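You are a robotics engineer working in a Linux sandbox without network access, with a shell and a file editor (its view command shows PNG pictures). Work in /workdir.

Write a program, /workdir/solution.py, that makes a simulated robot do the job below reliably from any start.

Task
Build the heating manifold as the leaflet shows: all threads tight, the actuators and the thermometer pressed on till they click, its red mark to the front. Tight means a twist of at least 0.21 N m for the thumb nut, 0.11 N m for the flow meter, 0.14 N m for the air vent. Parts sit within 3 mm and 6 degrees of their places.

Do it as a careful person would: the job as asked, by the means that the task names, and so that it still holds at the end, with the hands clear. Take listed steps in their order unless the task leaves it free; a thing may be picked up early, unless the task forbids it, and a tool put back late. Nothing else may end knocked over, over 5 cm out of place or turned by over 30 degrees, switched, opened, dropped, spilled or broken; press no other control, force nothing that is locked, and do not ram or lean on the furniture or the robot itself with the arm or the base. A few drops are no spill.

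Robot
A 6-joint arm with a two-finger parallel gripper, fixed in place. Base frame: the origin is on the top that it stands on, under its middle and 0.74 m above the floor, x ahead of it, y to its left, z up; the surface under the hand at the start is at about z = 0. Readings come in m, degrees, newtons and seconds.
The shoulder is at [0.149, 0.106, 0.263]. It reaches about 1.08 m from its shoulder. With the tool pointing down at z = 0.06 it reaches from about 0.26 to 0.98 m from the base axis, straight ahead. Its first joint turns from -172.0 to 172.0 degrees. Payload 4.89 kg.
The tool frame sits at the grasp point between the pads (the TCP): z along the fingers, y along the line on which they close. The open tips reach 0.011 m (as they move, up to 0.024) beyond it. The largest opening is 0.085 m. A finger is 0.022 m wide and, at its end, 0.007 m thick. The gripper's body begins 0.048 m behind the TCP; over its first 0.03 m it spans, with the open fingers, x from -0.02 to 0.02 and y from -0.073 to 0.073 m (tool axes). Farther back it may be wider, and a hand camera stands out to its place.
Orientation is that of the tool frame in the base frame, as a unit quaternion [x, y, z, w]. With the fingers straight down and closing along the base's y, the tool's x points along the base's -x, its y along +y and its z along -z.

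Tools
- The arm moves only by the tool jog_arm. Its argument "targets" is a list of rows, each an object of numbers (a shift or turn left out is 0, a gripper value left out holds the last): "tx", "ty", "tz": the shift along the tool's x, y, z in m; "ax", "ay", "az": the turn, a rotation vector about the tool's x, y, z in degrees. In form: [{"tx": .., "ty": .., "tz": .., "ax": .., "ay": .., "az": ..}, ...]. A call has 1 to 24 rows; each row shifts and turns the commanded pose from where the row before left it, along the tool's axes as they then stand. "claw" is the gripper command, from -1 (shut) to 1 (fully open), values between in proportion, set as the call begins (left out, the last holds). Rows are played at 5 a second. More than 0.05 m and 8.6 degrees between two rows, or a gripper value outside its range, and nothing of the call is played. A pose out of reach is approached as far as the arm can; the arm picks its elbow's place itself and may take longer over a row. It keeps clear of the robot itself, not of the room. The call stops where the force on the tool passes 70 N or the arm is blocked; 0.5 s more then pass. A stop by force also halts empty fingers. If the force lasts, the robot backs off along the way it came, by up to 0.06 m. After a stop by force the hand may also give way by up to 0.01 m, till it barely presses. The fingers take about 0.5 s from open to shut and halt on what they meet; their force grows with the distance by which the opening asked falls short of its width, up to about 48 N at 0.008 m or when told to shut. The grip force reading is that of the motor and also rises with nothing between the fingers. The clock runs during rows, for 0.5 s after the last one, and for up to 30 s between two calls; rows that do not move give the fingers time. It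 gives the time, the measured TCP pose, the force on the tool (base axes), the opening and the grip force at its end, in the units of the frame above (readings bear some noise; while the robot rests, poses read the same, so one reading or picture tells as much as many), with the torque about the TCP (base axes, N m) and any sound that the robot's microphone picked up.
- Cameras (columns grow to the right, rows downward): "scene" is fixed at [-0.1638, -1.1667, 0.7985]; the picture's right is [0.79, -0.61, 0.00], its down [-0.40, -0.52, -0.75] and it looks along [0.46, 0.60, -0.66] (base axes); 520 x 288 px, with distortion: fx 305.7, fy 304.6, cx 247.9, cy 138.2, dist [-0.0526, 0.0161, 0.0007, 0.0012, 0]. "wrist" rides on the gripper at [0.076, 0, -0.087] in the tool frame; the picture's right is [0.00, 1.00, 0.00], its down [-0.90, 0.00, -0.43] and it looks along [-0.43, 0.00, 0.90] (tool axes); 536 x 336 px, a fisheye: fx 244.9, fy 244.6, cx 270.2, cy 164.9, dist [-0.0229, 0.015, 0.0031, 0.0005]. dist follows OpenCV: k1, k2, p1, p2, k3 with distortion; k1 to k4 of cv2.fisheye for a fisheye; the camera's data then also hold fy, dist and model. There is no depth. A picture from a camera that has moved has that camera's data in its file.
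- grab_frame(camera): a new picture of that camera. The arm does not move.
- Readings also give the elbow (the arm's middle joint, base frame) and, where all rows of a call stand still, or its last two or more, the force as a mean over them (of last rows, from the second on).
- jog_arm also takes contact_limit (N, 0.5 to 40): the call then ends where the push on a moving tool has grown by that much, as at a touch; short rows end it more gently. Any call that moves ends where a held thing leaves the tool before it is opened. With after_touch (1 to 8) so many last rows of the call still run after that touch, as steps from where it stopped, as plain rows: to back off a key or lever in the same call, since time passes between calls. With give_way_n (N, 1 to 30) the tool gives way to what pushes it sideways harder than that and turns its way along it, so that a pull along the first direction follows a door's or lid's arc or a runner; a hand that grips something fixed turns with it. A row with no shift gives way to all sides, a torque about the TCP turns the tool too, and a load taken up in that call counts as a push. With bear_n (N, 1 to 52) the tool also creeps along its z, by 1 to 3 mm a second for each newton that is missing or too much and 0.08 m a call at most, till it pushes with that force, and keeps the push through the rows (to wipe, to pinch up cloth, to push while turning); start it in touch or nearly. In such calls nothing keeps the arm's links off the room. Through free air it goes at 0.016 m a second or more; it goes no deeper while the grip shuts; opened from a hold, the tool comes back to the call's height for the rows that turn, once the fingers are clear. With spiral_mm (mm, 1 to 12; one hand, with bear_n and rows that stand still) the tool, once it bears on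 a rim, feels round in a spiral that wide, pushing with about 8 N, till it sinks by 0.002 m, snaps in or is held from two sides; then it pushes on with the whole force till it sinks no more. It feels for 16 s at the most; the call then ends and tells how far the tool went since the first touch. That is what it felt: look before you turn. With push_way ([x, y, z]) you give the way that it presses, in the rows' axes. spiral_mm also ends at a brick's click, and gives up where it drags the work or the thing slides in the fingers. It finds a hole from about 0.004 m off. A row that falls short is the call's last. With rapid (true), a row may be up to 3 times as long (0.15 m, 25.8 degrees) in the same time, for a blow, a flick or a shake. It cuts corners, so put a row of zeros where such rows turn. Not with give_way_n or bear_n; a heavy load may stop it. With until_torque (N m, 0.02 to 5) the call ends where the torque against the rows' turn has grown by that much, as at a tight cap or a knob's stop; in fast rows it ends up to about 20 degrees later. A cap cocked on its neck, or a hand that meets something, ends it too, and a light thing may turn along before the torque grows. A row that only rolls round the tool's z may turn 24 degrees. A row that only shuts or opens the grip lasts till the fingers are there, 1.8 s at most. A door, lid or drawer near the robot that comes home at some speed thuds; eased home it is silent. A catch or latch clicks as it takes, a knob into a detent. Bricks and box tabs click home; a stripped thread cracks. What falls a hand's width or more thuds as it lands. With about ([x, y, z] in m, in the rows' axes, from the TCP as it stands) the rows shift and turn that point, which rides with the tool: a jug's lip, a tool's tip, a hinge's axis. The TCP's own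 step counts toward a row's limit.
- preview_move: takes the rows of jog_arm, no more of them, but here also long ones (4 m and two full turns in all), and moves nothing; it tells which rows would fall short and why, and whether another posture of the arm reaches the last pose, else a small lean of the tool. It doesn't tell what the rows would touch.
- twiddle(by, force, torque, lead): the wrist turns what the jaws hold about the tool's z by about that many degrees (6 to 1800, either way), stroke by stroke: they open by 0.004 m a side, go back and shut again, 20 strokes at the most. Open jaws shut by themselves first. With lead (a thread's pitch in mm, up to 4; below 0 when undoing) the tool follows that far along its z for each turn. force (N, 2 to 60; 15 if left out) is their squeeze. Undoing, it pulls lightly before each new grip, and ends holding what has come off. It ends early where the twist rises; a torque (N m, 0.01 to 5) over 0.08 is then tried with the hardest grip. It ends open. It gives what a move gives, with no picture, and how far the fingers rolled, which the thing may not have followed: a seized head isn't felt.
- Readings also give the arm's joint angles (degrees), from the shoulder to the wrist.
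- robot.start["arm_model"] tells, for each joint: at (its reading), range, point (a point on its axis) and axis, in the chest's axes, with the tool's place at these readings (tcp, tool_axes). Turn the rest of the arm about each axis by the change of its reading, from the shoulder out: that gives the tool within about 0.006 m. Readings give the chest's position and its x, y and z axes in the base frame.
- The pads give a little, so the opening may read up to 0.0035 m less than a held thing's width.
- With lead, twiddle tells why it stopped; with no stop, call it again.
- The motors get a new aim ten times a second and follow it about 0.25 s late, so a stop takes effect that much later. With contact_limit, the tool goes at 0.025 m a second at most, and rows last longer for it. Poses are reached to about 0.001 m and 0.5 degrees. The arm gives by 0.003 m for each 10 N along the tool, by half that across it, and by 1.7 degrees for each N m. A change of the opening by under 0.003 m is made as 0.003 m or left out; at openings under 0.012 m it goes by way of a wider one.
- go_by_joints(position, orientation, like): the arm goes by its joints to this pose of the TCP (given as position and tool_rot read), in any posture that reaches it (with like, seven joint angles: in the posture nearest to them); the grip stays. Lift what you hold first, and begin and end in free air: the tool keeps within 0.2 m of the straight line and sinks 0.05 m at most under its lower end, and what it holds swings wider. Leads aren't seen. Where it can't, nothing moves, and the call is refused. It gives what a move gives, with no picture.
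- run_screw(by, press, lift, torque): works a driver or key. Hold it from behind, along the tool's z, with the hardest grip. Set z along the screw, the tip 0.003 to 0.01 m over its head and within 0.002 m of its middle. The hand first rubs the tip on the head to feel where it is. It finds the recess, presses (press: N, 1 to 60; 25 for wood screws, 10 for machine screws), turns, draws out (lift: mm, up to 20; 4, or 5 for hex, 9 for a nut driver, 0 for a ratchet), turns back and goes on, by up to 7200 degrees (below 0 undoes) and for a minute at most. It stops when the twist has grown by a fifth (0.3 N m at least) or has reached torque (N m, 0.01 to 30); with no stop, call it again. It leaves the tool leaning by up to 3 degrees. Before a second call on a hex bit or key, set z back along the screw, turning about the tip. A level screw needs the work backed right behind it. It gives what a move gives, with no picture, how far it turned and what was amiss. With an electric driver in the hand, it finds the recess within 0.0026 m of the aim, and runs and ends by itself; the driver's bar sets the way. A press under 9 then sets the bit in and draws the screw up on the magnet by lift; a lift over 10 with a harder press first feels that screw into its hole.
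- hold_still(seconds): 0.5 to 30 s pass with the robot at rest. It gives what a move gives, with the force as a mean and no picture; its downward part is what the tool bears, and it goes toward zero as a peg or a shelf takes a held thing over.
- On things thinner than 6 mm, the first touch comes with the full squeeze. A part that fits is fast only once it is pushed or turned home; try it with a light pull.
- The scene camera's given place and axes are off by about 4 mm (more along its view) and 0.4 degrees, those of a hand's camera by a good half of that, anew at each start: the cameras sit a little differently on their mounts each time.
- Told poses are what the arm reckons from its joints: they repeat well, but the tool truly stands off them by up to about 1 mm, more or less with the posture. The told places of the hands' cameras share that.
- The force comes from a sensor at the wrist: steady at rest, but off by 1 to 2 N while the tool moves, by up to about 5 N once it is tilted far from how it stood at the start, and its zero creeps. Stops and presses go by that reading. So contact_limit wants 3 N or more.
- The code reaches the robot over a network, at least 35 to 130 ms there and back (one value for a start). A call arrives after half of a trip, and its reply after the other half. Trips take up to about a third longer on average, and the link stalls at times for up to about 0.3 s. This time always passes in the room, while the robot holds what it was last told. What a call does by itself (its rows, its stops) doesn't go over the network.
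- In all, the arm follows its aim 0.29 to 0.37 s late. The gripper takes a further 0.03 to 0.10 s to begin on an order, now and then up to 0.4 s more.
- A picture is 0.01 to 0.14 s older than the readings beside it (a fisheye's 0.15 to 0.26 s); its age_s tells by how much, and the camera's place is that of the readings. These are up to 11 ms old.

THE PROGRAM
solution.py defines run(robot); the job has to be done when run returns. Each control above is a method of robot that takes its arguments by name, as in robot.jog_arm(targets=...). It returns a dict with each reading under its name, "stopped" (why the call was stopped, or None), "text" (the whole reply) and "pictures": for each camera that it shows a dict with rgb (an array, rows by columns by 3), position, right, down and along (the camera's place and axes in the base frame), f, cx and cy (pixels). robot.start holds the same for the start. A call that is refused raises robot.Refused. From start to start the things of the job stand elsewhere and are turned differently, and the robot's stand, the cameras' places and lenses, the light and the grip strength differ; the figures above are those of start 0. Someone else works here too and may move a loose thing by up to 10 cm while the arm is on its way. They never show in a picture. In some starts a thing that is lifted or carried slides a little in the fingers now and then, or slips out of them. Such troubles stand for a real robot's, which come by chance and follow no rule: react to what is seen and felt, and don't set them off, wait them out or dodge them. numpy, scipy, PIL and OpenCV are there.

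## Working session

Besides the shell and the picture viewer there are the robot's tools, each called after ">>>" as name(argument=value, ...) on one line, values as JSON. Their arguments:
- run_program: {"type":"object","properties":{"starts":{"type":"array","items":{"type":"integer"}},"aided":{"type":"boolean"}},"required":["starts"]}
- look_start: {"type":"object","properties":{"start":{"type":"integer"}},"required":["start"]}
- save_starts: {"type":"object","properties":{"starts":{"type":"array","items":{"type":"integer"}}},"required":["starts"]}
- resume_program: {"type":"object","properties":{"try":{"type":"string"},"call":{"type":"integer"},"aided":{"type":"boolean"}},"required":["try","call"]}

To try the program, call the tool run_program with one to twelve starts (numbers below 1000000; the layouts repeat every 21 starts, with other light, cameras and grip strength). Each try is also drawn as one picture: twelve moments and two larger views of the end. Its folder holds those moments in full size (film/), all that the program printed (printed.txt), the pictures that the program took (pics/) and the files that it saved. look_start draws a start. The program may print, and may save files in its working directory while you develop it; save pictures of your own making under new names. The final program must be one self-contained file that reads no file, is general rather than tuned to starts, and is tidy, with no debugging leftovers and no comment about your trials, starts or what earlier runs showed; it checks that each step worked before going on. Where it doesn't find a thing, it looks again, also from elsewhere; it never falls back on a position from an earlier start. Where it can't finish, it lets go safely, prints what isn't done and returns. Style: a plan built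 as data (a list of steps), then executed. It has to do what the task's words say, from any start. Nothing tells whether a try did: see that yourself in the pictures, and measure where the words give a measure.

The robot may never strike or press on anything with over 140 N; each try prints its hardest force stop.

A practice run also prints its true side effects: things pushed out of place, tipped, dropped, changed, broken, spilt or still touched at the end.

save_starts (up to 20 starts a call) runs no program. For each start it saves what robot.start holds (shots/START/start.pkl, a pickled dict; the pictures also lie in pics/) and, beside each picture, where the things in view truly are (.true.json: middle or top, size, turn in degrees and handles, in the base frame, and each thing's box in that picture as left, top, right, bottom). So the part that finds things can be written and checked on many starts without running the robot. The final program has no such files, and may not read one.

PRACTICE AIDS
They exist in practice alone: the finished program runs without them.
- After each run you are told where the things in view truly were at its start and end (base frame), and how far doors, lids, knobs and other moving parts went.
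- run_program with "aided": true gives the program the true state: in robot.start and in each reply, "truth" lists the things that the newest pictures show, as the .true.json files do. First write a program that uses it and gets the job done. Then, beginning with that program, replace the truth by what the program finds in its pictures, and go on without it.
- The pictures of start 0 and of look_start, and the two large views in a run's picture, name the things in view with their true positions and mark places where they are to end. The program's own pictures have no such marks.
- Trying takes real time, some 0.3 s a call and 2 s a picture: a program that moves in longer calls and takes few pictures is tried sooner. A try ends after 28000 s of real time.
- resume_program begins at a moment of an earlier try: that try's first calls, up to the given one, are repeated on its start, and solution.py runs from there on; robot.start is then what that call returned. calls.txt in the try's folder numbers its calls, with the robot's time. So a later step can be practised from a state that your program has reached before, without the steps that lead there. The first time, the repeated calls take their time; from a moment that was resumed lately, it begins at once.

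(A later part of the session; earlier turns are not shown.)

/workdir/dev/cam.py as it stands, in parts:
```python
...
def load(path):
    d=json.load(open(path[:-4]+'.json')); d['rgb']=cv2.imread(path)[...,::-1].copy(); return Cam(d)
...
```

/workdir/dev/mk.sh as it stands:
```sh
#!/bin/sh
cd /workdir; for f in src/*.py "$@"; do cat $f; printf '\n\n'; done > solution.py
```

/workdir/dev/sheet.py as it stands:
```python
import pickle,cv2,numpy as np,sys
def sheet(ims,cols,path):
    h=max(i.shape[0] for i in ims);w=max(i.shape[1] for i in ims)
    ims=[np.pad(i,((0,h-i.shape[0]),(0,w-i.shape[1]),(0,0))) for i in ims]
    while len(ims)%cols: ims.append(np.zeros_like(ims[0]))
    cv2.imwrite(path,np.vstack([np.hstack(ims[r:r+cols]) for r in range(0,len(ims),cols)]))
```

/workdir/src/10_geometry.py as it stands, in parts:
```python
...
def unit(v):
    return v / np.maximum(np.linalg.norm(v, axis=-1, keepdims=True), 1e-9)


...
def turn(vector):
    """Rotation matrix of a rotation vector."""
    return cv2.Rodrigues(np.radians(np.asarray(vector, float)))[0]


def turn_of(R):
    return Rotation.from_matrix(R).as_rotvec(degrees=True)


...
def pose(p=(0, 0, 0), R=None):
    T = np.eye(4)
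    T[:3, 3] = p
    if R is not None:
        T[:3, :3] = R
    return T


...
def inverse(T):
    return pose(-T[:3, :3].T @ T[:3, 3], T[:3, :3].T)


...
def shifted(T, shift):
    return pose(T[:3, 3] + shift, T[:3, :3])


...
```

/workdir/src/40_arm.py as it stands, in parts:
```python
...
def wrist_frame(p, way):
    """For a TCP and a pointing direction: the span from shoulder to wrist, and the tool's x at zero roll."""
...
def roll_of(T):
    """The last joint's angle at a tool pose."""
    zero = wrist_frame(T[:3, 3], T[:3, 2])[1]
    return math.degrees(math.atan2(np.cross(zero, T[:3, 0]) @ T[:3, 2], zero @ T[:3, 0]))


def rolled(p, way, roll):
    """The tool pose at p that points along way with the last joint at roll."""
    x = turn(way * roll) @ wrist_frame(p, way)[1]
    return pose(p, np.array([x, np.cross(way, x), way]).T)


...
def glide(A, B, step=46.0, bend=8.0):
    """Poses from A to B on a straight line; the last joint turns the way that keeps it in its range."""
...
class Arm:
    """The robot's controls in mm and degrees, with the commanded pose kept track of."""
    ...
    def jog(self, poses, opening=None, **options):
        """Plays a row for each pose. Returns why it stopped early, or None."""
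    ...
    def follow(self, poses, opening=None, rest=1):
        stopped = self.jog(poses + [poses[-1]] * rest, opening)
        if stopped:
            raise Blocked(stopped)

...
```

>>> run_program(starts=[0,2,3,5,6,7,11,13,15,17,18,19], aided=true)

```text
start 0: the program ran to its end; ended at 63 s after 54 calls; force stops 0; side effects: none; picture: runs/011_start0/film.png
truly, at the start (base frame, m): flow bar middle [0.318, -0.275, 0.052], turned 0.0 degrees; return bar middle [0.318, -0.195, 0.051], turned 0.0 degrees; clamp strap middle [0.237, -0.115, 0.019], turned -90.0 degrees; clamp strap middle [0.382, -0.081, 0.013], turned -64.0 degrees; lock ring middle [0.193, -0.552, 0.023], turned 102.0 degrees; adapter ring middle [0.19, -0.779, 0.018], turned -78.0 degrees; lock ring middle [0.097, -0.58, 0.011], turned -179.0 degrees; adapter ring middle [0.325, -0.863, 0.018], turned -94.0 degrees; lock ring middle [0.363, -0.782, 0.023], turned 124.0 degrees; adapter ring middle [0.436, -0.843, 0.018], turned -141.0 degrees; thumb nut middle [0.501, -0.904, 0.01], turned -91.0 degrees; thumb nut middle [0.487, -0.779, 0.02], turned 124.0 degrees; flow meter middle [0.2, -0.715, 0.05], turned -90.0 degrees; valve actuator middle [0.214, -0.907, 0.038], turned -12.0 degrees; flow meter middle [0.26, -0.715, 0.05], turned -90.0 degrees; valve actuator middle [0.313, -0.928, 0.038], turned -128.0 degrees
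truly, at the end (base frame, m): flow bar middle [0.318, -0.275, 0.052], turned 0.0 degrees; return bar middle [0.318, -0.195, 0.051], turned 0.0 degrees; clamp strap middle [0.237, -0.115, 0.019], turned -90.0 degrees; clamp strap middle [0.382, -0.081, 0.013], turned -64.0 degrees; lock ring middle [0.193, -0.552, 0.023], turned 102.0 degrees; adapter ring middle [0.19, -0.779, 0.018], turned -78.0 degrees; lock ring middle [0.097, -0.58, 0.011], turned -179.0 degrees; adapter ring middle [0.325, -0.863, 0.018], turned -94.0 degrees; lock ring middle [0.363, -0.782, 0.023], turned 124.0 degrees; adapter ring middle [0.436, -0.843, 0.018], turned -141.0 degrees; thumb nut middle [0.501, -0.904, 0.01], turned -91.0 degrees; thumb nut middle [0.487, -0.779, 0.02], turned 124.0 degrees; flow meter middle [0.2, -0.715, 0.05], turned -90.0 degrees; valve actuator middle [0.214, -0.907, 0.038], turned -12.0 degrees; flow meter middle [0.26, -0.715, 0.05], turned -90.0 degrees; valve actuator middle [0.313, -0.928, 0.038], turned -128.0 degrees
real 81.23820471763611 sim 62.8

start 2: the program ran to its end; ended at 70 s after 54 calls; force stops 0; side effects: none; picture: runs/011_start2/film.png
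truly, at the start (base frame, m): flow bar middle [0.318, -0.175, 0.052], turned 0.0 degrees; return bar middle [0.318, -0.095, 0.051], turned 0.0 degrees; clamp strap middle [0.237, -0.015, 0.019], turned -90.0 degrees; clamp strap middle [0.471, 0.0, 0.013], turned 143.0 degrees; lock ring middle [0.155, -0.587, 0.023], turned 48.0 degrees; adapter ring middle [0.139, -0.748, 0.014], turned -104.0 degrees; lock ring middle [0.118, -0.685, 0.011], turned 163.0 degrees; adapter ring middle [0.34, -0.705, 0.018], turned 167.0 degrees; lock ring middle [0.469, -0.682, 0.023], turned 18.0 degrees; adapter ring middle [0.41, -0.747, 0.018], turned -90.0 degrees; thumb nut middle [0.477, -0.802, 0.02], turned 72.0 degrees; thumb nut middle [0.469, -0.735, 0.02], turned 25.0 degrees; flow meter middle [0.2, -0.615, 0.05], turned -90.0 degrees; valve actuator middle [0.23, -0.82, 0.038], turned -90.0 degrees; flow meter middle [0.26, -0.615, 0.05], turned -90.0 degrees; valve actuator middle [0.32, -0.82, 0.038], turned -90.0 degrees
truly, at the end (base frame, m): flow bar middle [0.318, -0.175, 0.052], turned 0.0 degrees; return bar middle [0.318, -0.095, 0.051], turned 0.0 degrees; clamp strap middle [0.237, -0.015, 0.019], turned -90.0 degrees; clamp strap middle [0.471, 0.0, 0.013], turned 143.0 degrees; lock ring middle [0.155, -0.587, 0.023], turned 48.0 degrees; adapter ring middle [0.139, -0.748, 0.014], turned -104.0 degrees; lock ring middle [0.118, -0.685, 0.011], turned 163.0 degrees; adapter ring middle [0.34, -0.705, 0.018], turned 167.0 degrees; lock ring middle [0.469, -0.682, 0.023], turned 18.0 degrees; adapter ring middle [0.41, -0.747, 0.018], turned -90.0 degrees; thumb nut middle [0.477, -0.802, 0.02], turned 72.0 degrees; thumb nut middle [0.469, -0.735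, 0.02], turned 25.0 degrees; flow meter middle [0.2, -0.615, 0.05], turned -90.0 degrees; valve actuator middle [0.23, -0.82, 0.038], turned -90.0 degrees; flow meter middle [0.26, -0.615, 0.05], turned -90.0 degrees; valve actuator middle [0.32, -0.82, 0.038], turned -90.0 degrees
real 70.61895728111267 sim 70.4

start 3: the program ran to its end; ended at 66 s after 54 calls; force stops 0; side effects: none; picture: runs/011_start3/film.png
truly, at the start (base frame, m): flow bar middle [0.318, -0.275, 0.052], turned 0.0 degrees; return bar middle [0.318, -0.195, 0.051], turned 0.0 degrees; clamp strap middle [0.237, -0.115, 0.019], turned -90.0 degrees; clamp strap middle [0.451, -0.098, 0.013], turned 160.0 degrees; lock ring middle [0.116, -0.558, 0.015], turned 93.0 degrees; adapter ring middle [0.063, -0.821, 0.006], turned 137.0 degrees; lock ring middle [0.125, -0.905, 0.011], turned 152.0 degrees; adapter ring middle [0.432, -0.84, 0.018], turned 145.0 degrees; lock ring middle [0.284, -0.865, 0.023], turned -14.0 degrees; adapter ring middle [0.489, -0.917, 0.018], turned -22.0 degrees; thumb nut middle [0.375, -0.764, 0.02], turned -29.0 degrees; thumb nut middle [0.315, -0.781, 0.02], turned 1.0 degrees; flow meter middle [0.2, -0.715, 0.05], turned -90.0 degrees; valve actuator middle [0.23, -0.92, 0.038], turned -90.0 degrees; flow meter middle [0.26, -0.715, 0.05], turned -90.0 degrees; valve actuator middle [0.32, -0.92, 0.038], turned -90.0 degrees
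truly, at the end (base frame, m): flow bar middle [0.318, -0.275, 0.052], turned 0.0 degrees; return bar middle [0.318, -0.195, 0.051], turned 0.0 degrees; clamp strap middle [0.237, -0.115, 0.019], turned -90.0 degrees; clamp strap middle [0.451, -0.098, 0.013], turned 160.0 degrees; lock ring middle [0.116, -0.558, 0.015], turned 93.0 degrees; adapter ring middle [0.063, -0.821, 0.006], turned 137.0 degrees; lock ring middle [0.125, -0.905, 0.011], turned 152.0 degrees; adapter ring middle [0.432, -0.84, 0.018], turned 145.0 degrees; lock ring middle [0.284, -0.865, 0.023], turned -14.0 degrees; adapter ring middle [0.489, -0.917, 0.018], turned -22.0 degrees; thumb nut middle [0.375, -0.764, 0.02], turned -29.0 degrees; thumb nut middle [0.315, -0.781, 0.02], turned 1.0 degrees; flow meter middle [0.2, -0.715, 0.05], turned -90.0 degrees; valve actuator middle [0.23, -0.92, 0.038], turned -90.0 degrees; flow meter middle [0.26, -0.715, 0.05], turned -90.0 degrees; valve actuator middle [0.32, -0.92, 0.038], turned -90.0 degrees
real 77.09355044364929 sim 65.8

start 5: the program crashed; ended at 1 s after 1 calls; force stops 0; side effects: none; picture: runs/011_start5/film.png
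truly, at the start (base frame, m): flow bar middle [0.318, -0.225, 0.052], turned 0.0 degrees; return bar middle [0.318, -0.145, 0.051], turned 0.0 degrees; clamp strap middle [0.237, -0.065, 0.019], turned -90.0 degrees; clamp strap middle [0.442, -0.029, 0.013], turned 26.0 degrees; lock ring middle [0.107, -0.552, 0.011], turned 92.0 degrees; adapter ring middle [0.171, -0.743, 0.018], turned 145.0 degrees; lock ring middle [0.192, -0.57, 0.023], turned 13.0 degrees; adapter ring middle [0.376, -0.727, 0.018], turned 128.0 degrees; lock ring middle [0.292, -0.764, 0.023], turned 160.0 degrees; adapter ring middle [0.41, -0.797, 0.018], turned -90.0 degrees; thumb nut middle [0.499, -0.763, 0.013], turned 103.0 degrees; thumb nut middle [0.504, -0.719, 0.012], turned 111.0 degrees; flow meter middle [0.2, -0.665, 0.05], turned -90.0 degrees; valve actuator middle [0.23, -0.87, 0.038], turned -90.0 degrees; flow meter middle [0.26, -0.665, 0.05], turned -90.0 degrees; valve actuator middle [0.306, -0.882, 0.038], turned 134.0 degrees
truly, at the end (base frame, m): flow bar middle [0.318, -0.225, 0.052], turned 0.0 degrees; return bar middle [0.318, -0.145, 0.051], turned 0.0 degrees; clamp strap middle [0.237, -0.065, 0.019], turned -90.0 degrees; clamp strap middle [0.442, -0.029, 0.013], turned 26.0 degrees; lock ring middle [0.107, -0.552, 0.011], turned 92.0 degrees; adapter ring middle [0.171, -0.743, 0.018], turned 145.0 degrees; lock ring middle [0.192, -0.57, 0.023], turned 13.0 degrees; adapter ring middle [0.376, -0.727, 0.018], turned 128.0 degrees; lock ring middle [0.292, -0.764, 0.023], turned 160.0 degrees; adapter ring middle [0.41, -0.797, 0.018], turned -90.0 degrees; thumb nut middle [0.499, -0.763, 0.013], turned 103.0 degrees; thumb nut middle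 [0.504, -0.719, 0.012], turned 111.0 degrees; flow meter middle [0.2, -0.665, 0.05], turned -90.0 degrees; valve actuator middle [0.23, -0.87, 0.038], turned -90.0 degrees; flow meter middle [0.26, -0.665, 0.05], turned -90.0 degrees; valve actuator middle [0.306, -0.882, 0.038], turned 134.0 degrees
Traceback (most recent call last):
  File "solution.py", line 514, in run
    go(rolled(np.array([*(a.T[:2,3]*0.85),max(340,a.T[2,3])]),-Z,roll_of(a.T)),0)
    ~~^^^^^^^^^^^^^^^^^^^^^^^^^^^^^^^^^^^^^^^^^^^^^^^^^^^^^^^^^^^^^^^^^^^^^^^^^^^
  File "solution.py", line 513, in go
    def go(T,rest=2): a.follow(glide(a.aim,T),rest=rest)
                      ~~~~~~~~^^^^^^^^^^^^^^^^^^^^^^^^^^
  File "solution.py", line 481, in follow
    raise Blocked(stopped)
<run_path>.Blocked: out of reach

start 6: the program ran to its end; ended at 67 s after 54 calls; force stops 0; side effects: none; picture: runs/011_start6/film.png
truly, at the start (base frame, m): flow bar middle [0.318, -0.275, 0.052], turned 0.0 degrees; return bar middle [0.318, -0.195, 0.051], turned 0.0 degrees; clamp strap middle [0.237, -0.115, 0.019], turned -90.0 degrees; clamp strap middle [0.402, -0.09, 0.019], turned 99.0 degrees; lock ring middle [0.138, -0.726, 0.017], turned -102.0 degrees; adapter ring middle [0.101, -0.565, 0.006], turned -66.0 degrees; lock ring middle [0.195, -0.773, 0.023], turned -96.0 degrees; adapter ring middle [0.499, -0.887, 0.014], turned 163.0 degrees; lock ring middle [0.348, -0.866, 0.023], turned -136.0 degrees; adapter ring middle [0.41, -0.847, 0.018], turned -90.0 degrees; thumb nut middle [0.386, -0.78, 0.02], turned -90.0 degrees; thumb nut middle [0.436, -0.769, 0.02], turned -31.0 degrees; flow meter middle [0.2, -0.715, 0.05], turned -90.0 degrees; valve actuator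 middle [0.23, -0.92, 0.038], turned -90.0 degrees; flow meter middle [0.26, -0.715, 0.05], turned -90.0 degrees; valve actuator middle [0.316, -0.935, 0.038], turned 113.0 degrees
truly, at the end (base frame, m): flow bar middle [0.318, -0.275, 0.052], turned 0.0 degrees; return bar middle [0.318, -0.195, 0.051], turned 0.0 degrees; clamp strap middle [0.237, -0.115, 0.019], turned -90.0 degrees; clamp strap middle [0.402, -0.09, 0.019], turned 99.0 degrees; lock ring middle [0.138, -0.726, 0.017], turned -102.0 degrees; adapter ring middle [0.101, -0.565, 0.006], turned -66.0 degrees; lock ring middle [0.195, -0.773, 0.023], turned -96.0 degrees; adapter ring middle [0.499, -0.887, 0.014], turned 163.0 degrees; lock ring middle [0.348, -0.866, 0.023], turned -136.0 degrees; adapter ring middle [0.41, -0.847, 0.018], turned -90.0 degrees; thumb nut middle [0.386, -0.78, 0.02], turned -90.0 degrees; thumb nut middle [0.436, -0.769, 0.02], turned -31.0 degrees; flow meter middle [0.2, -0.715, 0.05], turned -90.0 degrees; valve actuator middle [0.23, -0.92, 0.038], turned -90.0 degrees; flow meter middle [0.26, -0.715, 0.05], turned -90.0 degrees; valve actuator middle [0.316, -0.935, 0.038], turned 113.0 degrees
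real 94.40460205078125 sim 66.9

start 7: the program ran to its end; ended at 68 s after 54 calls; force stops 0; side effects: none; picture: runs/011_start7/film.png
truly, at the start (base frame, m): flow bar middle [0.318, -0.275, 0.052], turned 0.0 degrees; return bar middle [0.318, -0.195, 0.051], turned 0.0 degrees; clamp strap middle [0.237, -0.115, 0.019], turned -90.0 degrees; clamp strap middle [0.447, -0.094, 0.013], turned -129.0 degrees; lock ring middle [0.095, -0.715, 0.011], turned 164.0 degrees; adapter ring middle [0.216, -0.867, 0.018], turned -75.0 degrees; lock ring middle [0.128, -0.891, 0.011], turned -129.0 degrees; adapter ring middle [0.351, -0.841, 0.018], turned -61.0 degrees; lock ring middle [0.324, -0.763, 0.023], turned 86.0 degrees; adapter ring middle [0.442, -0.857, 0.018], turned 121.0 degrees; thumb nut middle [0.386, -0.78, 0.02], turned -90.0 degrees; thumb nut middle [0.448, -0.78, 0.02], turned -90.0 degrees; flow meter middle [0.2, -0.715, 0.05], turned -90.0 degrees; valve actuator middle [0.218, -0.937, 0.038], turned -62.0 degrees; flow meter middle [0.26, -0.715, 0.05], turned -90.0 degrees; valve actuator middle [0.306, -0.918, 0.038], turned -177.0 degrees
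truly, at the end (base frame, m): flow bar middle [0.318, -0.275, 0.052], turned 0.0 degrees; return bar middle [0.318, -0.195, 0.051], turned 0.0 degrees; clamp strap middle [0.237, -0.115, 0.019], turned -90.0 degrees; clamp strap middle [0.447, -0.094, 0.013], turned -129.0 degrees; lock ring middle [0.095, -0.715, 0.011], turned 164.0 degrees; adapter ring middle [0.216, -0.867, 0.018], turned -75.0 degrees; lock ring middle [0.128, -0.891, 0.011], turned -129.0 degrees; adapter ring middle [0.351, -0.841, 0.018], turned -61.0 degrees; lock ring middle [0.324, -0.763, 0.023], turned 86.0 degrees; adapter ring middle [0.442, -0.857, 0.018], turned 121.0 degrees; thumb nut middle [0.386, -0.78, 0.02], turned -90.0 degrees; thumb nut middle [0.448, -0.78, 0.02], turned -90.0 degrees; flow meter middle [0.2, -0.715, 0.05], turned -90.0 degrees; valve actuator middle [0.218, -0.937, 0.038], turned -62.0 degrees; flow meter middle [0.26, -0.715, 0.05], turned -90.0 degrees; valve actuator middle [0.306, -0.918, 0.038], turned -177.0 degrees
real 71.02118372917175 sim 67.9

start 11: the program ran to its end; ended at 70 s after 54 calls; force stops 0; side effects: none; picture: runs/011_start11/film.png
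truly, at the start (base frame, m): flow bar middle [0.318, -0.175, 0.052], turned 0.0 degrees; return bar middle [0.318, -0.095, 0.051], turned 0.0 degrees; clamp strap middle [0.237, -0.015, 0.019], turned -90.0 degrees; clamp strap middle [0.429, 0.006, 0.013], turned 140.0 degrees; lock ring middle [0.182, -0.391, 0.023], turned 27.0 degrees; adapter ring middle [0.144, -0.703, 0.016], turned -57.0 degrees; lock ring middle [0.106, -0.395, 0.011], turned 38.0 degrees; adapter ring middle [0.32, -0.747, 0.018], turned -90.0 degrees; lock ring middle [0.319, -0.68, 0.023], turned -90.0 degrees; adapter ring middle [0.432, -0.754, 0.018], turned -102.0 degrees; thumb nut middle [0.446, -0.701, 0.02], turned -6.0 degrees; thumb nut middle [0.499, -0.72, 0.013], turned -144.0 degrees; flow meter middle [0.2, -0.615, 0.05], turned -90.0 degrees; valve actuator middle [0.218, -0.81, 0.038], turned 6.0 degrees; flow meter middle [0.26, -0.615, 0.05], turned -90.0 degrees; valve actuator middle [0.32, -0.82, 0.038], turned -90.0 degrees
truly, at the end (base frame, m): flow bar middle [0.318, -0.175, 0.052], turned 0.0 degrees; return bar middle [0.318, -0.095, 0.051], turned 0.0 degrees; clamp strap middle [0.237, -0.015, 0.019], turned -90.0 degrees; clamp strap middle [0.429, 0.006, 0.013], turned 140.0 degrees; lock ring middle [0.182, -0.391, 0.023], turned 27.0 degrees; adapter ring middle [0.144, -0.703, 0.016], turned -57.0 degrees; lock ring middle [0.106, -0.395, 0.011], turned 38.0 degrees; adapter ring middle [0.32, -0.747, 0.018], turned -90.0 degrees; lock ring middle [0.319, -0.68, 0.023], turned -90.0 degrees; adapter ring middle [0.432, -0.754, 0.018], turned -102.0 degrees; thumb nut middle [0.446, -0.701, 0.02], turned -6.0 degrees; thumb nut middle [0.499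, -0.72, 0.013], turned -144.0 degrees; flow meter middle [0.2, -0.615, 0.05], turned -90.0 degrees; valve actuator middle [0.218, -0.81, 0.038], turned 6.0 degrees; flow meter middle [0.26, -0.615, 0.05], turned -90.0 degrees; valve actuator middle [0.32, -0.82, 0.038], turned -90.0 degrees
real 87.9119930267334 sim 69.9

start 13: the program crashed; ended at 1 s after 1 calls; force stops 0; side effects: none; picture: runs/011_start13/film.png
truly, at the start (base frame, m): flow bar middle [0.318, -0.275, 0.052], turned 0.0 degrees; return bar middle [0.318, -0.195, 0.051], turned 0.0 degrees; clamp strap middle [0.099, -0.357, 0.013], turned -114.0 degrees; clamp strap middle [0.286, -0.064, 0.013], turned -78.0 degrees; lock ring middle [0.134, -0.698, 0.011], turned -141.0 degrees; adapter ring middle [0.176, -0.573, 0.018], turned 126.0 degrees; lock ring middle [0.166, -0.447, 0.023], turned 123.0 degrees; adapter ring middle [0.483, -0.851, 0.018], turned -79.0 degrees; lock ring middle [0.409, -0.846, 0.023], turned -179.0 degrees; adapter ring middle [0.302, -0.853, 0.018], turned -49.0 degrees; thumb nut middle [0.386, -0.78, 0.02], turned -90.0 degrees; thumb nut middle [0.474, -0.772, 0.02], turned 15.0 degrees; flow meter middle [0.2, -0.715, 0.05], turned -90.0 degrees; valve actuator middle [0.226, -0.93, 0.038], turned -30.0 degrees; flow meter middle [0.26, -0.715, 0.05], turned -90.0 degrees; valve actuator middle [0.32, -0.92, 0.038], turned -90.0 degrees
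truly, at the end (base frame, m): flow bar middle [0.318, -0.275, 0.052], turned 0.0 degrees; return bar middle [0.318, -0.195, 0.051], turned 0.0 degrees; clamp strap middle [0.099, -0.357, 0.013], turned -114.0 degrees; clamp strap middle [0.286, -0.064, 0.013], turned -78.0 degrees; lock ring middle [0.134, -0.698, 0.011], turned -141.0 degrees; adapter ring middle [0.176, -0.573, 0.018], turned 126.0 degrees; lock ring middle [0.166, -0.447, 0.023], turned 123.0 degrees; adapter ring middle [0.483, -0.851, 0.018], turned -79.0 degrees; lock ring middle [0.409, -0.846, 0.023], turned -179.0 degrees; adapter ring middle [0.302, -0.853, 0.018], turned -49.0 degrees; thumb nut middle [0.386, -0.78, 0.02], turned -90.0 degrees; thumb nut middle [0.474, -0.772, 0.02], turned 15.0 degrees; flow meter middle [0.2, -0.715, 0.05], turned -90.0 degrees; valve actuator middle [0.226, -0.93, 0.038], turned -30.0 degrees; flow meter middle [0.26, -0.715, 0.05], turned -90.0 degrees; valve actuator middle [0.32, -0.92, 0.038], turned -90.0 degrees
Traceback (most recent call last):
  File "solution.py", line 514, in run
    go(rolled(np.array([*(a.T[:2,3]*0.85),max(340,a.T[2,3])]),-Z,roll_of(a.T)),0)
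    ~~^^^^^^^^^^^^^^^^^^^^^^^^^^^^^^^^^^^^^^^^^^^^^^^^^^^^^^^^^^^^^^^^^^^^^^^^^^^
  File "solution.py", line 513, in go
    def go(T,rest=2): a.follow(glide(a.aim,T),rest=rest)
                      ~~~~~~~~^^^^^^^^^^^^^^^^^^^^^^^^^^
  File "solution.py", line 481, in follow
    raise Blocked(stopped)
<run_path>.Blocked: out of reach

start 15: the program ran to its end; ended at 67 s after 54 calls; force stops 0; side effects: none; picture: runs/011_start15/film.png
truly, at the start (base frame, m): flow bar middle [0.318, -0.275, 0.052], turned 0.0 degrees; return bar middle [0.318, -0.195, 0.051], turned 0.0 degrees; clamp strap middle [0.245, -0.069, 0.013], turned 14.0 degrees; clamp strap middle [0.435, -0.068, 0.013], turned -129.0 degrees; lock ring middle [0.097, -0.526, 0.011], turned -53.0 degrees; adapter ring middle [0.168, -0.54, 0.018], turned -161.0 degrees; lock ring middle [0.126, -0.689, 0.015], turned 87.0 degrees; adapter ring middle [0.391, -0.853, 0.018], turned -174.0 degrees; lock ring middle [0.319, -0.78, 0.023], turned -90.0 degrees; adapter ring middle [0.473, -0.884, 0.018], turned 175.0 degrees; thumb nut middle [0.477, -0.823, 0.02], turned 92.0 degrees; thumb nut middle [0.432, -0.775, 0.02], turned -76.0 degrees; flow meter middle [0.2, -0.715, 0.05], turned -90.0 degrees; valve actuator middle [0.23, -0.92, 0.038], turned -90.0 degrees; flow meter middle [0.26, -0.715, 0.05], turned -90.0 degrees; valve actuator middle [0.32, -0.92, 0.038], turned -90.0 degrees
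truly, at the end (base frame, m): flow bar middle [0.318, -0.275, 0.052], turned 0.0 degrees; return bar middle [0.318, -0.195, 0.051], turned 0.0 degrees; clamp strap middle [0.245, -0.069, 0.013], turned 14.0 degrees; clamp strap middle [0.435, -0.068, 0.013], turned -129.0 degrees; lock ring middle [0.097, -0.526, 0.011], turned -53.0 degrees; adapter ring middle [0.168, -0.54, 0.018], turned -161.0 degrees; lock ring middle [0.126, -0.689, 0.015], turned 87.0 degrees; adapter ring middle [0.391, -0.853, 0.018], turned -174.0 degrees; lock ring middle [0.319, -0.78, 0.023], turned -90.0 degrees; adapter ring middle [0.473, -0.884, 0.018], turned 175.0 degrees; thumb nut middle [0.477, -0.823, 0.02], turned 92.0 degrees; thumb nut middle [0.432, -0.775, 0.02], turned -76.0 degrees; flow meter middle [0.2, -0.715, 0.05], turned -90.0 degrees; valve actuator middle [0.23, -0.92, 0.038], turned -90.0 degrees; flow meter middle [0.26, -0.715, 0.05], turned -90.0 degrees; valve actuator middle [0.32, -0.92, 0.038], turned -90.0 degrees
real 73.20383262634277 sim 66.8

start 17: the program ran to its end; ended at 65 s after 54 calls; force stops 0; side effects: none; picture: runs/011_start17/film.png
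truly, at the start (base frame, m): flow bar middle [0.317, -0.275, 0.052], turned 0.0 degrees; return bar middle [0.317, -0.195, 0.051], turned 0.0 degrees; clamp strap middle [0.237, -0.115, 0.019], turned -90.0 degrees; clamp strap middle [0.46, -0.069, 0.013], turned 121.0 degrees; lock ring middle [0.104, -0.539, 0.011], turned -104.0 degrees; adapter ring middle [0.132, -0.764, 0.012], turned -60.0 degrees; lock ring middle [0.121, -0.621, 0.011], turned 130.0 degrees; adapter ring middle [0.294, -0.84, 0.018], turned -65.0 degrees; lock ring middle [0.519, -0.784, 0.015], turned -96.0 degrees; adapter ring middle [0.41, -0.847, 0.018], turned -90.0 degrees; thumb nut middle [0.355, -0.868, 0.02], turned -169.0 degrees; thumb nut middle [0.479, -0.897, 0.02], turned 27.0 degrees; flow meter middle [0.2, -0.715, 0.05], turned -90.0 degrees; valve actuator middle [0.23, -0.92, 0.038], turned -90.0 degrees; flow meter middle [0.26, -0.715, 0.05], turned -90.0 degrees; valve actuator middle [0.307, -0.937, 0.038], turned 135.0 degrees
truly, at the end (base frame, m): flow bar middle [0.317, -0.275, 0.052], turned 0.0 degrees; return bar middle [0.317, -0.195, 0.051], turned 0.0 degrees; clamp strap middle [0.237, -0.115, 0.019], turned -90.0 degrees; clamp strap middle [0.46, -0.069, 0.013], turned 121.0 degrees; lock ring middle [0.104, -0.539, 0.011], turned -104.0 degrees; adapter ring middle [0.132, -0.764, 0.012], turned -60.0 degrees; lock ring middle [0.121, -0.621, 0.011], turned 130.0 degrees; adapter ring middle [0.294, -0.84, 0.018], turned -65.0 degrees; lock ring middle [0.519, -0.784, 0.015], turned -96.0 degrees; adapter ring middle [0.41, -0.847, 0.018], turned -90.0 degrees; thumb nut middle [0.355, -0.868, 0.02], turned -169.0 degrees; thumb nut middle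 [0.479, -0.897, 0.02], turned 27.0 degrees; flow meter middle [0.2, -0.715, 0.05], turned -90.0 degrees; valve actuator middle [0.23, -0.92, 0.038], turned -90.0 degrees; flow meter middle [0.26, -0.715, 0.05], turned -90.0 degrees; valve actuator middle [0.307, -0.937, 0.038], turned 135.0 degrees
real 79.72493243217468 sim 64.9

start 18: the program ran to its end; ended at 65 s after 53 calls; force stops 0; side effects: none; picture: runs/011_start18/film.png
truly, at the start (base frame, m): flow bar middle [0.419, 0.03, 0.052], turned 45.0 degrees; return bar middle [0.362, 0.087, 0.051], turned 45.0 degrees; clamp strap middle [0.249, 0.086, 0.019], turned -45.0 degrees; clamp strap middle [0.416, 0.261, 0.013], turned 159.0 degrees; lock ring middle [0.576, -0.39, 0.011], turned 49.0 degrees; adapter ring middle [0.735, -0.429, 0.018], turned 165.0 degrees; lock ring middle [0.44, -0.27, 0.015], turned 130.0 degrees; adapter ring middle [0.8, -0.384, 0.018], turned -131.0 degrees; lock ring middle [1.026, -0.291, 0.015], turned -48.0 degrees; adapter ring middle [0.885, -0.218, 0.018], turned -67.0 degrees; thumb nut middle [0.958, -0.291, 0.02], turned -115.0 degrees; thumb nut middle [0.82, -0.295, 0.02], turned -72.0 degrees; flow meter middle [0.647, -0.364, 0.05], turned -45.0 degrees; valve actuator middle [0.813, -0.488, 0.038], turned -45.0 degrees; flow meter middle [0.689, -0.322, 0.05], turned -45.0 degrees; valve actuator middle [0.877, -0.424, 0.038], turned -45.0 degrees
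truly, at the end (base frame, m): flow bar middle [0.419, 0.03, 0.052], turned 45.0 degrees; return bar middle [0.362, 0.087, 0.051], turned 45.0 degrees; clamp strap middle [0.249, 0.086, 0.019], turned -45.0 degrees; clamp strap middle [0.416, 0.261, 0.013], turned 159.0 degrees; lock ring middle [0.576, -0.39, 0.011], turned 49.0 degrees; adapter ring middle [0.735, -0.429, 0.018], turned 165.0 degrees; lock ring middle [0.44, -0.27, 0.015], turned 130.0 degrees; adapter ring middle [0.8, -0.384, 0.018], turned -131.0 degrees; lock ring middle [1.026, -0.291, 0.015], turned -48.0 degrees; adapter ring middle [0.885, -0.218, 0.018], turned -67.0 degrees; thumb nut middle [0.958, -0.291, 0.02], turned -115.0 degrees; thumb nut middle [0.82, -0.295, 0.02], turned -72.0 degrees; flow meter middle [0.647, -0.364, 0.05], turned -45.0 degrees; valve actuator middle [0.813, -0.488, 0.038], turned -45.0 degrees; flow meter middle [0.689, -0.322, 0.05], turned -45.0 degrees; valve actuator middle [0.877, -0.424, 0.038], turned -45.0 degrees
real 91.60837507247925 sim 65.4

start 19: the program ran to its end; ended at 69 s after 54 calls; force stops 0; side effects: none; picture: runs/011_start19/film.png
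truly, at the start (base frame, m): flow bar middle [0.318, -0.225, 0.052], turned 0.0 degrees; return bar middle [0.318, -0.145, 0.051], turned 0.0 degrees; clamp strap middle [0.269, -0.045, 0.013], turned 29.0 degrees; clamp strap middle [0.419, -0.059, 0.019], turned -103.0 degrees; lock ring middle [0.109, -0.645, 0.011], turned 128.0 degrees; adapter ring middle [0.033, -0.723, 0.006], turned 170.0 degrees; lock ring middle [0.176, -0.473, 0.023], turned 57.0 degrees; adapter ring middle [0.284, -0.805, 0.018], turned -171.0 degrees; lock ring middle [0.282, -0.713, 0.023], turned 120.0 degrees; adapter ring middle [0.346, -0.723, 0.018], turned -120.0 degrees; thumb nut middle [0.506, -0.831, 0.014], turned -84.0 degrees; thumb nut middle [0.448, -0.73, 0.02], turned -90.0 degrees; flow meter middle [0.2, -0.665, 0.05], turned -90.0 degrees; valve actuator middle [0.247, -0.884, 0.038], turned -178.0 degrees; flow meter middle [0.26, -0.665, 0.05], turned -90.0 degrees; valve actuator middle [0.32, -0.87, 0.038], turned -90.0 degrees
truly, at the end (base frame, m): flow bar middle [0.318, -0.225, 0.052], turned 0.0 degrees; return bar middle [0.318, -0.145, 0.051], turned 0.0 degrees; clamp strap middle [0.269, -0.045, 0.013], turned 29.0 degrees; clamp strap middle [0.419, -0.059, 0.019], turned -103.0 degrees; lock ring middle [0.109, -0.645, 0.011], turned 128.0 degrees; adapter ring middle [0.033, -0.723, 0.006], turned 170.0 degrees; lock ring middle [0.176, -0.473, 0.023], turned 57.0 degrees; adapter ring middle [0.284, -0.805, 0.018], turned -171.0 degrees; lock ring middle [0.282, -0.713, 0.023], turned 120.0 degrees; adapter ring middle [0.346, -0.723, 0.018], turned -120.0 degrees; thumb nut middle [0.506, -0.831, 0.014], turned -84.0 degrees; thumb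 nut middle [0.448, -0.73, 0.02], turned -90.0 degrees; flow meter middle [0.2, -0.665, 0.05], turned -90.0 degrees; valve actuator middle [0.247, -0.884, 0.038], turned -178.0 degrees; flow meter middle [0.26, -0.665, 0.05], turned -90.0 degrees; valve actuator middle [0.32, -0.87, 0.038], turned -90.0 degrees
real 97.37686371803284 sim 68.6
```

```bash
cd /workdir; cut -c1-600 runs/011_start5/calls.txt runs/011_start13/calls.txt runs/010_start5/calls.txt; cd dev; python - <<'E'
from lib import *
for n in range(20):
    d=pickle.load(open(f'/workdir/shots/{n}/start.pkl','rb'))
    T=pose(np.array(d['position'])*1000,Rotation.from_quat(d['tool_rot']).as_matrix()); print(n,T[:3,3],d['joint angles'],round(wrist_frame(T[:3,3],T[:3,2])[0]))
E
```

```text
1 0.9 s jog_arm
1 0.9 s jog_arm
1 0.9 s jog_arm
2 1.9 s jog_arm
0 [ 491.8 -189.1  352.1] [-40.1, -4.0, 0.0, 107.7, 103.9, 90.0, -40.2] 483
1 [ 412.2 -224.3  317.6] [-51.2, -10.4, 0.0, 118.4, 107.9, 90.0, -51.3] 419
2 [ 465.4 -216.9  267.3] [-45.1, -1.2, 0.0, 118.3, 117.1, 90.0, -45.1] 420
3 [ 110.3 -507.6  307.9] [-99.6, 3.4, 0.0, 107.1, 110.5, 90.0, -99.5] 486
4 [ 384.8 -329.8  335.1] [-62.3, -4.5, 0.0, 110.7, 106.3, 90.0, -62.3] 465
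5 [-265.8 -729.   446.9] [-123.7, 50.1, 0.0, 16.8, 67.0, 90.0, -123.7] 808
6 [ 426.8 -379.7  359.1] [-60.7, 3.8, 0.0, 98.9, 102.7, 90.0, -60.7] 532
7 [ 573.5 -248.4  262.3] [-39.4, 13.8, 0.0, 102.1, 116.0, 90.0, -39.4] 514
8 [ 478.8 -218.7  362.4] [-44.0, -4.1, 0.0, 106.2, 102.2, 90.1, -44.0] 491
9 [ 380.5 -369.7  290.5] [-65.0, 1.5, 0.0, 111.9, 113.3, 90.0, -65.0] 458
10 [ 154.2 -568.6  345.8] [-94.0, 10.8, 0.0, 92.8, 103.6, 90.0, -94.0] 564
11 [ 199.8 -556.8  352.2] [-89.4, 10.3, 0.0, 92.5, 102.8, 90.0, -89.4] 565
12 [ 349.8 -266.4  259.1] [-62.5, -10.6, 0.0, 127.9, 117.3, 90.0, -62.5] 360
13 [-172.5 -756.5  267.9] [-116.8, 43.5, 0.0, 55.4, 99.0, 90.0, -116.9] 723
14 [ -23.3 -560.   310.1] [-112.1, 10.8, 0.0, 98.3, 109.2, 90.0, -112.2] 535
15 [ 186.6 -598.5  363.8] [-90.7, 15.1, 0.0, 84.8, 99.9, 90.0, -90.7] 604
16 [  51.5 -643.8  315. ] [-102.8, 20.9, 0.0, 84.4, 105.3, 90.0, -102.8] 606
17 [ 504.6 -253.5  357. ] [-44.9, 1.6, 0.0, 101.5, 103.1, 90.0, -44.9] 518
18 [451.4 183.9 287.3] [7.2, -6.6, 0.0, 120.1, 113.6, 90.0, 7.2] 409
19 [  34.5 -605.2  299.4] [-105.2, 16.5, 0.0, 92.7, 109.2, 90.0, -105.1] 564
```

```bash
cd /workdir; cat > dev/e8.py <<'E'
def run(robot):
    a=Arm(robot)
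    def prev(*Ts):
        rows=[];A=a.aim
        for T in Ts:
            step=inverse(A)@T; A=T
            rows.append(dict(zip(("tx","ty","tz","ax","ay","az"),np.r_[step[:3,3]/1000,turn_of(step[:3,:3])].tolist())))
        return robot.preview_move(targets=rows)['text']
    P=glide(a.aim,rolled(np.array([*(a.T[:2,3]*0.85),max(340,a.T[2,3])]),-Z,roll_of(a.T)))
    print(prev(*P))
    print(a.jog(P)); print(a.reply['text'])
    for d in ((100,0,0),(0,100,0),(0,0,-50),(200,0,0),(400,0,-50)):
        print(d,prev(shifted(a.aim,d)))
    for i in range(3):
        r=robot.grab_frame(camera='scene')
E
dev/mk.sh dev/e8.py
```

```text
(no output)
```

>>> run_program(starts=[13], aided=true)

```text
start 13: the program ran to its end; ended at 1 s after 10 calls; force stops 0; side effects: none; picture: runs/012_start13/film.png
truly, at the start (base frame, m): flow bar middle [0.318, -0.275, 0.052], turned 0.0 degrees; return bar middle [0.318, -0.195, 0.051], turned 0.0 degrees; clamp strap middle [0.099, -0.357, 0.013], turned -114.0 degrees; clamp strap middle [0.286, -0.064, 0.013], turned -78.0 degrees; lock ring middle [0.134, -0.698, 0.011], turned -141.0 degrees; adapter ring middle [0.176, -0.573, 0.018], turned 126.0 degrees; lock ring middle [0.166, -0.447, 0.023], turned 123.0 degrees; adapter ring middle [0.483, -0.851, 0.018], turned -79.0 degrees; lock ring middle [0.409, -0.846, 0.023], turned -179.0 degrees; adapter ring middle [0.302, -0.853, 0.018], turned -49.0 degrees; thumb nut middle [0.386, -0.78, 0.02], turned -90.0 degrees; thumb nut middle [0.474, -0.772, 0.02], turned 15.0 degrees; flow meter middle [0.2, -0.715, 0.05], turned -90.0 degrees; valve actuator middle [0.226, -0.93, 0.038], turned -30.0 degrees; flow meter middle [0.26, -0.715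, 0.05], turned -90.0 degrees; valve actuator middle [0.32, -0.92, 0.038], turned -90.0 degrees
truly, at the end (base frame, m): flow bar middle [0.318, -0.275, 0.052], turned 0.0 degrees; return bar middle [0.318, -0.195, 0.051], turned 0.0 degrees; clamp strap middle [0.099, -0.357, 0.013], turned -114.0 degrees; clamp strap middle [0.286, -0.064, 0.013], turned -78.0 degrees; lock ring middle [0.134, -0.698, 0.011], turned -141.0 degrees; adapter ring middle [0.176, -0.573, 0.018], turned 126.0 degrees; lock ring middle [0.166, -0.447, 0.023], turned 123.0 degrees; adapter ring middle [0.483, -0.851, 0.018], turned -79.0 degrees; lock ring middle [0.409, -0.846, 0.023], turned -179.0 degrees; adapter ring middle [0.302, -0.853, 0.018], turned -49.0 degrees; thumb nut middle [0.386, -0.78, 0.02], turned -90.0 degrees; thumb nut middle [0.474, -0.772, 0.02], turned 15.0 degrees; flow meter middle [0.2, -0.715, 0.05], turned -90.0 degrees; valve actuator middle [0.226, -0.93, 0.038], turned -30.0 degrees; flow meter middle [0.26, -0.715, 0.05], turned -90.0 degrees; valve actuator middle [0.32, -0.92, 0.038], turned -90.0 degrees
would fall short: row 1, 2, 3 (row 1: the arm would meet the robot's body; short by 0.036 m and 1.0 degrees; no clear posture reaches the last pose from here; it does with the tool turned by [22.0, 20.0, 0.0] degrees about the base axes)
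out of reach
clock: 0.9
position: [-0.1706, -0.7479, 0.2729]
tool_rot: [-0.001, 1.0, 0.0, 0.0]
force: [-0.1, 0.0, 0.2]
moment: [-0.02, 0.01, 0.02]
opening: 0.0852
grip_force: 0.1
joint angles: [-117.0, 42.0, 0.0, 57.4, 99.4, 90.0, -117.1]
elbow: [-0.063, -0.256, 0.5791]
out of reach, approached as far as the arm can: row 1 (row 1: the arm would meet the robot's body; short by 0.036 m and 1.0 degrees)
joints allow a turn about the tool's z of: [290.0, -50.0]
chest position: [-0.0001, 0.0001, 0.263]
chest axes: [[1.0, 0.0, 0.0], [0.0, 1.0, 0.0], [0.0, 0.0, 1.0]]
(100, 0, 0) every row is in reach
(0, 100, 0) would fall short: row 1 (row 1: the arm would meet the robot's body; short by 0.1 m and 0.0 degrees; no clear posture reaches the last pose from here; it does with the tool turned by [21.0, 21.0, 0.0] degrees about the base axes)
(0, 0, -50) every row is in reach
(200, 0, 0) every row is in reach
(400, 0, -50) every row is in reach
```

```bash
cd /workdir; cat > dev/e8.py <<'E'
import pickle
def run(robot):
    a=Arm(robot); rng=np.random.default_rng(int(abs(a.T[0,3])*10)); out=[]
    a.follow(glide(a.aim,rolled(np.array([400.,-300,260]),-Z,0)))
    def prev(Ts):
        rows=[];A=a.aim
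        for T in Ts:
            step=inverse(A)@T; A=T
            rows.append(dict(zip(("tx","ty","tz","ax","ay","az"),np.r_[step[:3,3]/1000,turn_of(step[:3,:3])].tolist())))
        return robot.preview_move(targets=rows)['text']
    while len(out)<260:
        k=len(out)%3
        if k==0: p=np.array([rng.uniform(120,420),rng.uniform(-350,250),rng.uniform(30,250)])
        elif k==1: p=np.array([rng.uniform(-200,150),rng.uniform(-950,-250),rng.uniform(30,300)])
        else: p=np.array([rng.uniform(100,700),rng.uniform(-1000,-200),rng.uniform(30,300)])
        l=rng.uniform(0,62) if rng.random()<0.7 else 0; h=rng.uniform(0,6.28)
        way=turn(np.array([np.cos(h),np.sin(h),0])*l)@-Z
        T=rolled(p,way,rng.uniform(-170,170)); d=wrist_frame(p,way)[0]
        if not 140<d<816: continue
        P=glide(a.aim,T,80,20)
        if len(P)>24: continue
        try: out.append((P,prev(P)))
        except robot.Refused as e: print(e)
    pickle.dump(out,open('prev.pkl','wb'))
    sh=[]
    for p,w in (((330,-250,330),(-.6,.5,-1)),((380,0,330),(-.7,0,-1))):
        a.follow(glide(a.aim,rolled(np.array(p,float),unit(np.array(w)),160)),rest=2); r=robot.grab_frame(camera='wrist'); r['state']={k:v for k,v in a.reply.items() if k not in('pictures','truth')}; sh.append(r)
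    pickle.dump(sh,open('shots.pkl','wb'))
E
dev/mk.sh dev/e8.py
```

```text
(no output)
```

>>> run_program(starts=[0,2], aided=true)

```text
start 0: the program ran to its end; ended at 21 s after 265 calls; force stops 0; side effects: none; picture: runs/013_start0/film.png
truly, at the start (base frame, m): flow bar middle [0.318, -0.275, 0.052], turned 0.0 degrees; return bar middle [0.318, -0.195, 0.051], turned 0.0 degrees; clamp strap middle [0.237, -0.115, 0.019], turned -90.0 degrees; clamp strap middle [0.382, -0.081, 0.013], turned -64.0 degrees; lock ring middle [0.193, -0.552, 0.023], turned 102.0 degrees; adapter ring middle [0.19, -0.779, 0.018], turned -78.0 degrees; lock ring middle [0.097, -0.58, 0.011], turned -179.0 degrees; adapter ring middle [0.325, -0.863, 0.018], turned -94.0 degrees; lock ring middle [0.363, -0.782, 0.023], turned 124.0 degrees; adapter ring middle [0.436, -0.843, 0.018], turned -141.0 degrees; thumb nut middle [0.501, -0.904, 0.01], turned -91.0 degrees; thumb nut middle [0.487, -0.779, 0.02], turned 124.0 degrees; flow meter middle [0.2, -0.715, 0.05], turned -90.0 degrees; valve actuator middle [0.214, -0.907, 0.038], turned -12.0 degrees; flow meter middle [0.26, -0.715, 0.05], turned -90.0 degrees; valve actuator middle [0.313, -0.928, 0.038], turned -128.0 degrees
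truly, at the end (base frame, m): flow bar middle [0.318, -0.275, 0.052], turned 0.0 degrees; return bar middle [0.318, -0.195, 0.051], turned 0.0 degrees; clamp strap middle [0.237, -0.115, 0.019], turned -90.0 degrees; clamp strap middle [0.382, -0.081, 0.013], turned -64.0 degrees; lock ring middle [0.193, -0.552, 0.023], turned 102.0 degrees; adapter ring middle [0.19, -0.779, 0.018], turned -78.0 degrees; lock ring middle [0.097, -0.58, 0.011], turned -179.0 degrees; adapter ring middle [0.325, -0.863, 0.018], turned -94.0 degrees; lock ring middle [0.363, -0.782, 0.023], turned 124.0 degrees; adapter ring middle [0.436, -0.843, 0.018], turned -141.0 degrees; thumb nut middle [0.501, -0.904, 0.01], turned -91.0 degrees; thumb nut middle [0.487, -0.779, 0.02], turned 124.0 degrees; flow meter middle [0.2, -0.715, 0.05], turned -90.0 degrees; valve actuator middle [0.214, -0.907, 0.038], turned -12.0 degrees; flow meter middle [0.26, -0.715, 0.05], turned -90.0 degrees; valve actuator middle [0.313, -0.928, 0.038], turned -128.0 degrees

start 2: the program ran to its end; ended at 29 s after 265 calls; force stops 0; side effects: none; picture: runs/013_start2/film.png
truly, at the start (base frame, m): flow bar middle [0.318, -0.175, 0.052], turned 0.0 degrees; return bar middle [0.318, -0.095, 0.051], turned 0.0 degrees; clamp strap middle [0.237, -0.015, 0.019], turned -90.0 degrees; clamp strap middle [0.471, 0.0, 0.013], turned 143.0 degrees; lock ring middle [0.155, -0.587, 0.023], turned 48.0 degrees; adapter ring middle [0.139, -0.748, 0.014], turned -104.0 degrees; lock ring middle [0.118, -0.685, 0.011], turned 163.0 degrees; adapter ring middle [0.34, -0.705, 0.018], turned 167.0 degrees; lock ring middle [0.469, -0.682, 0.023], turned 18.0 degrees; adapter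 ring middle [0.41, -0.747, 0.018], turned -90.0 degrees; thumb nut middle [0.477, -0.802, 0.02], turned 72.0 degrees; thumb nut middle [0.469, -0.735, 0.02], turned 25.0 degrees; flow meter middle [0.2, -0.615, 0.05], turned -90.0 degrees; valve actuator middle [0.23, -0.82, 0.038], turned -90.0 degrees; flow meter middle [0.26, -0.615, 0.05], turned -90.0 degrees; valve actuator middle [0.32, -0.82, 0.038], turned -90.0 degrees
truly, at the end (base frame, m): flow bar middle [0.318, -0.175, 0.052], turned 0.0 degrees; return bar middle [0.318, -0.095, 0.051], turned 0.0 degrees; clamp strap middle [0.237, -0.015, 0.019], turned -90.0 degrees; clamp strap middle [0.471, 0.0, 0.013], turned 143.0 degrees; lock ring middle [0.155, -0.587, 0.023], turned 48.0 degrees; adapter ring middle [0.139, -0.748, 0.014], turned -104.0 degrees; lock ring middle [0.118, -0.685, 0.011], turned 163.0 degrees; adapter ring middle [0.34, -0.705, 0.018], turned 167.0 degrees; lock ring middle [0.469, -0.682, 0.023], turned 18.0 degrees; adapter ring middle [0.41, -0.747, 0.018], turned -90.0 degrees; thumb nut middle [0.477, -0.802, 0.02], turned 72.0 degrees; thumb nut middle [0.469, -0.735, 0.02], turned 25.0 degrees; flow meter middle [0.2, -0.615, 0.05], turned -90.0 degrees; valve actuator middle [0.23, -0.82, 0.038], turned -90.0 degrees; flow meter middle [0.26, -0.615, 0.05], turned -90.0 degrees; valve actuator middle [0.32, -0.82, 0.038], turned -90.0 degrees
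```

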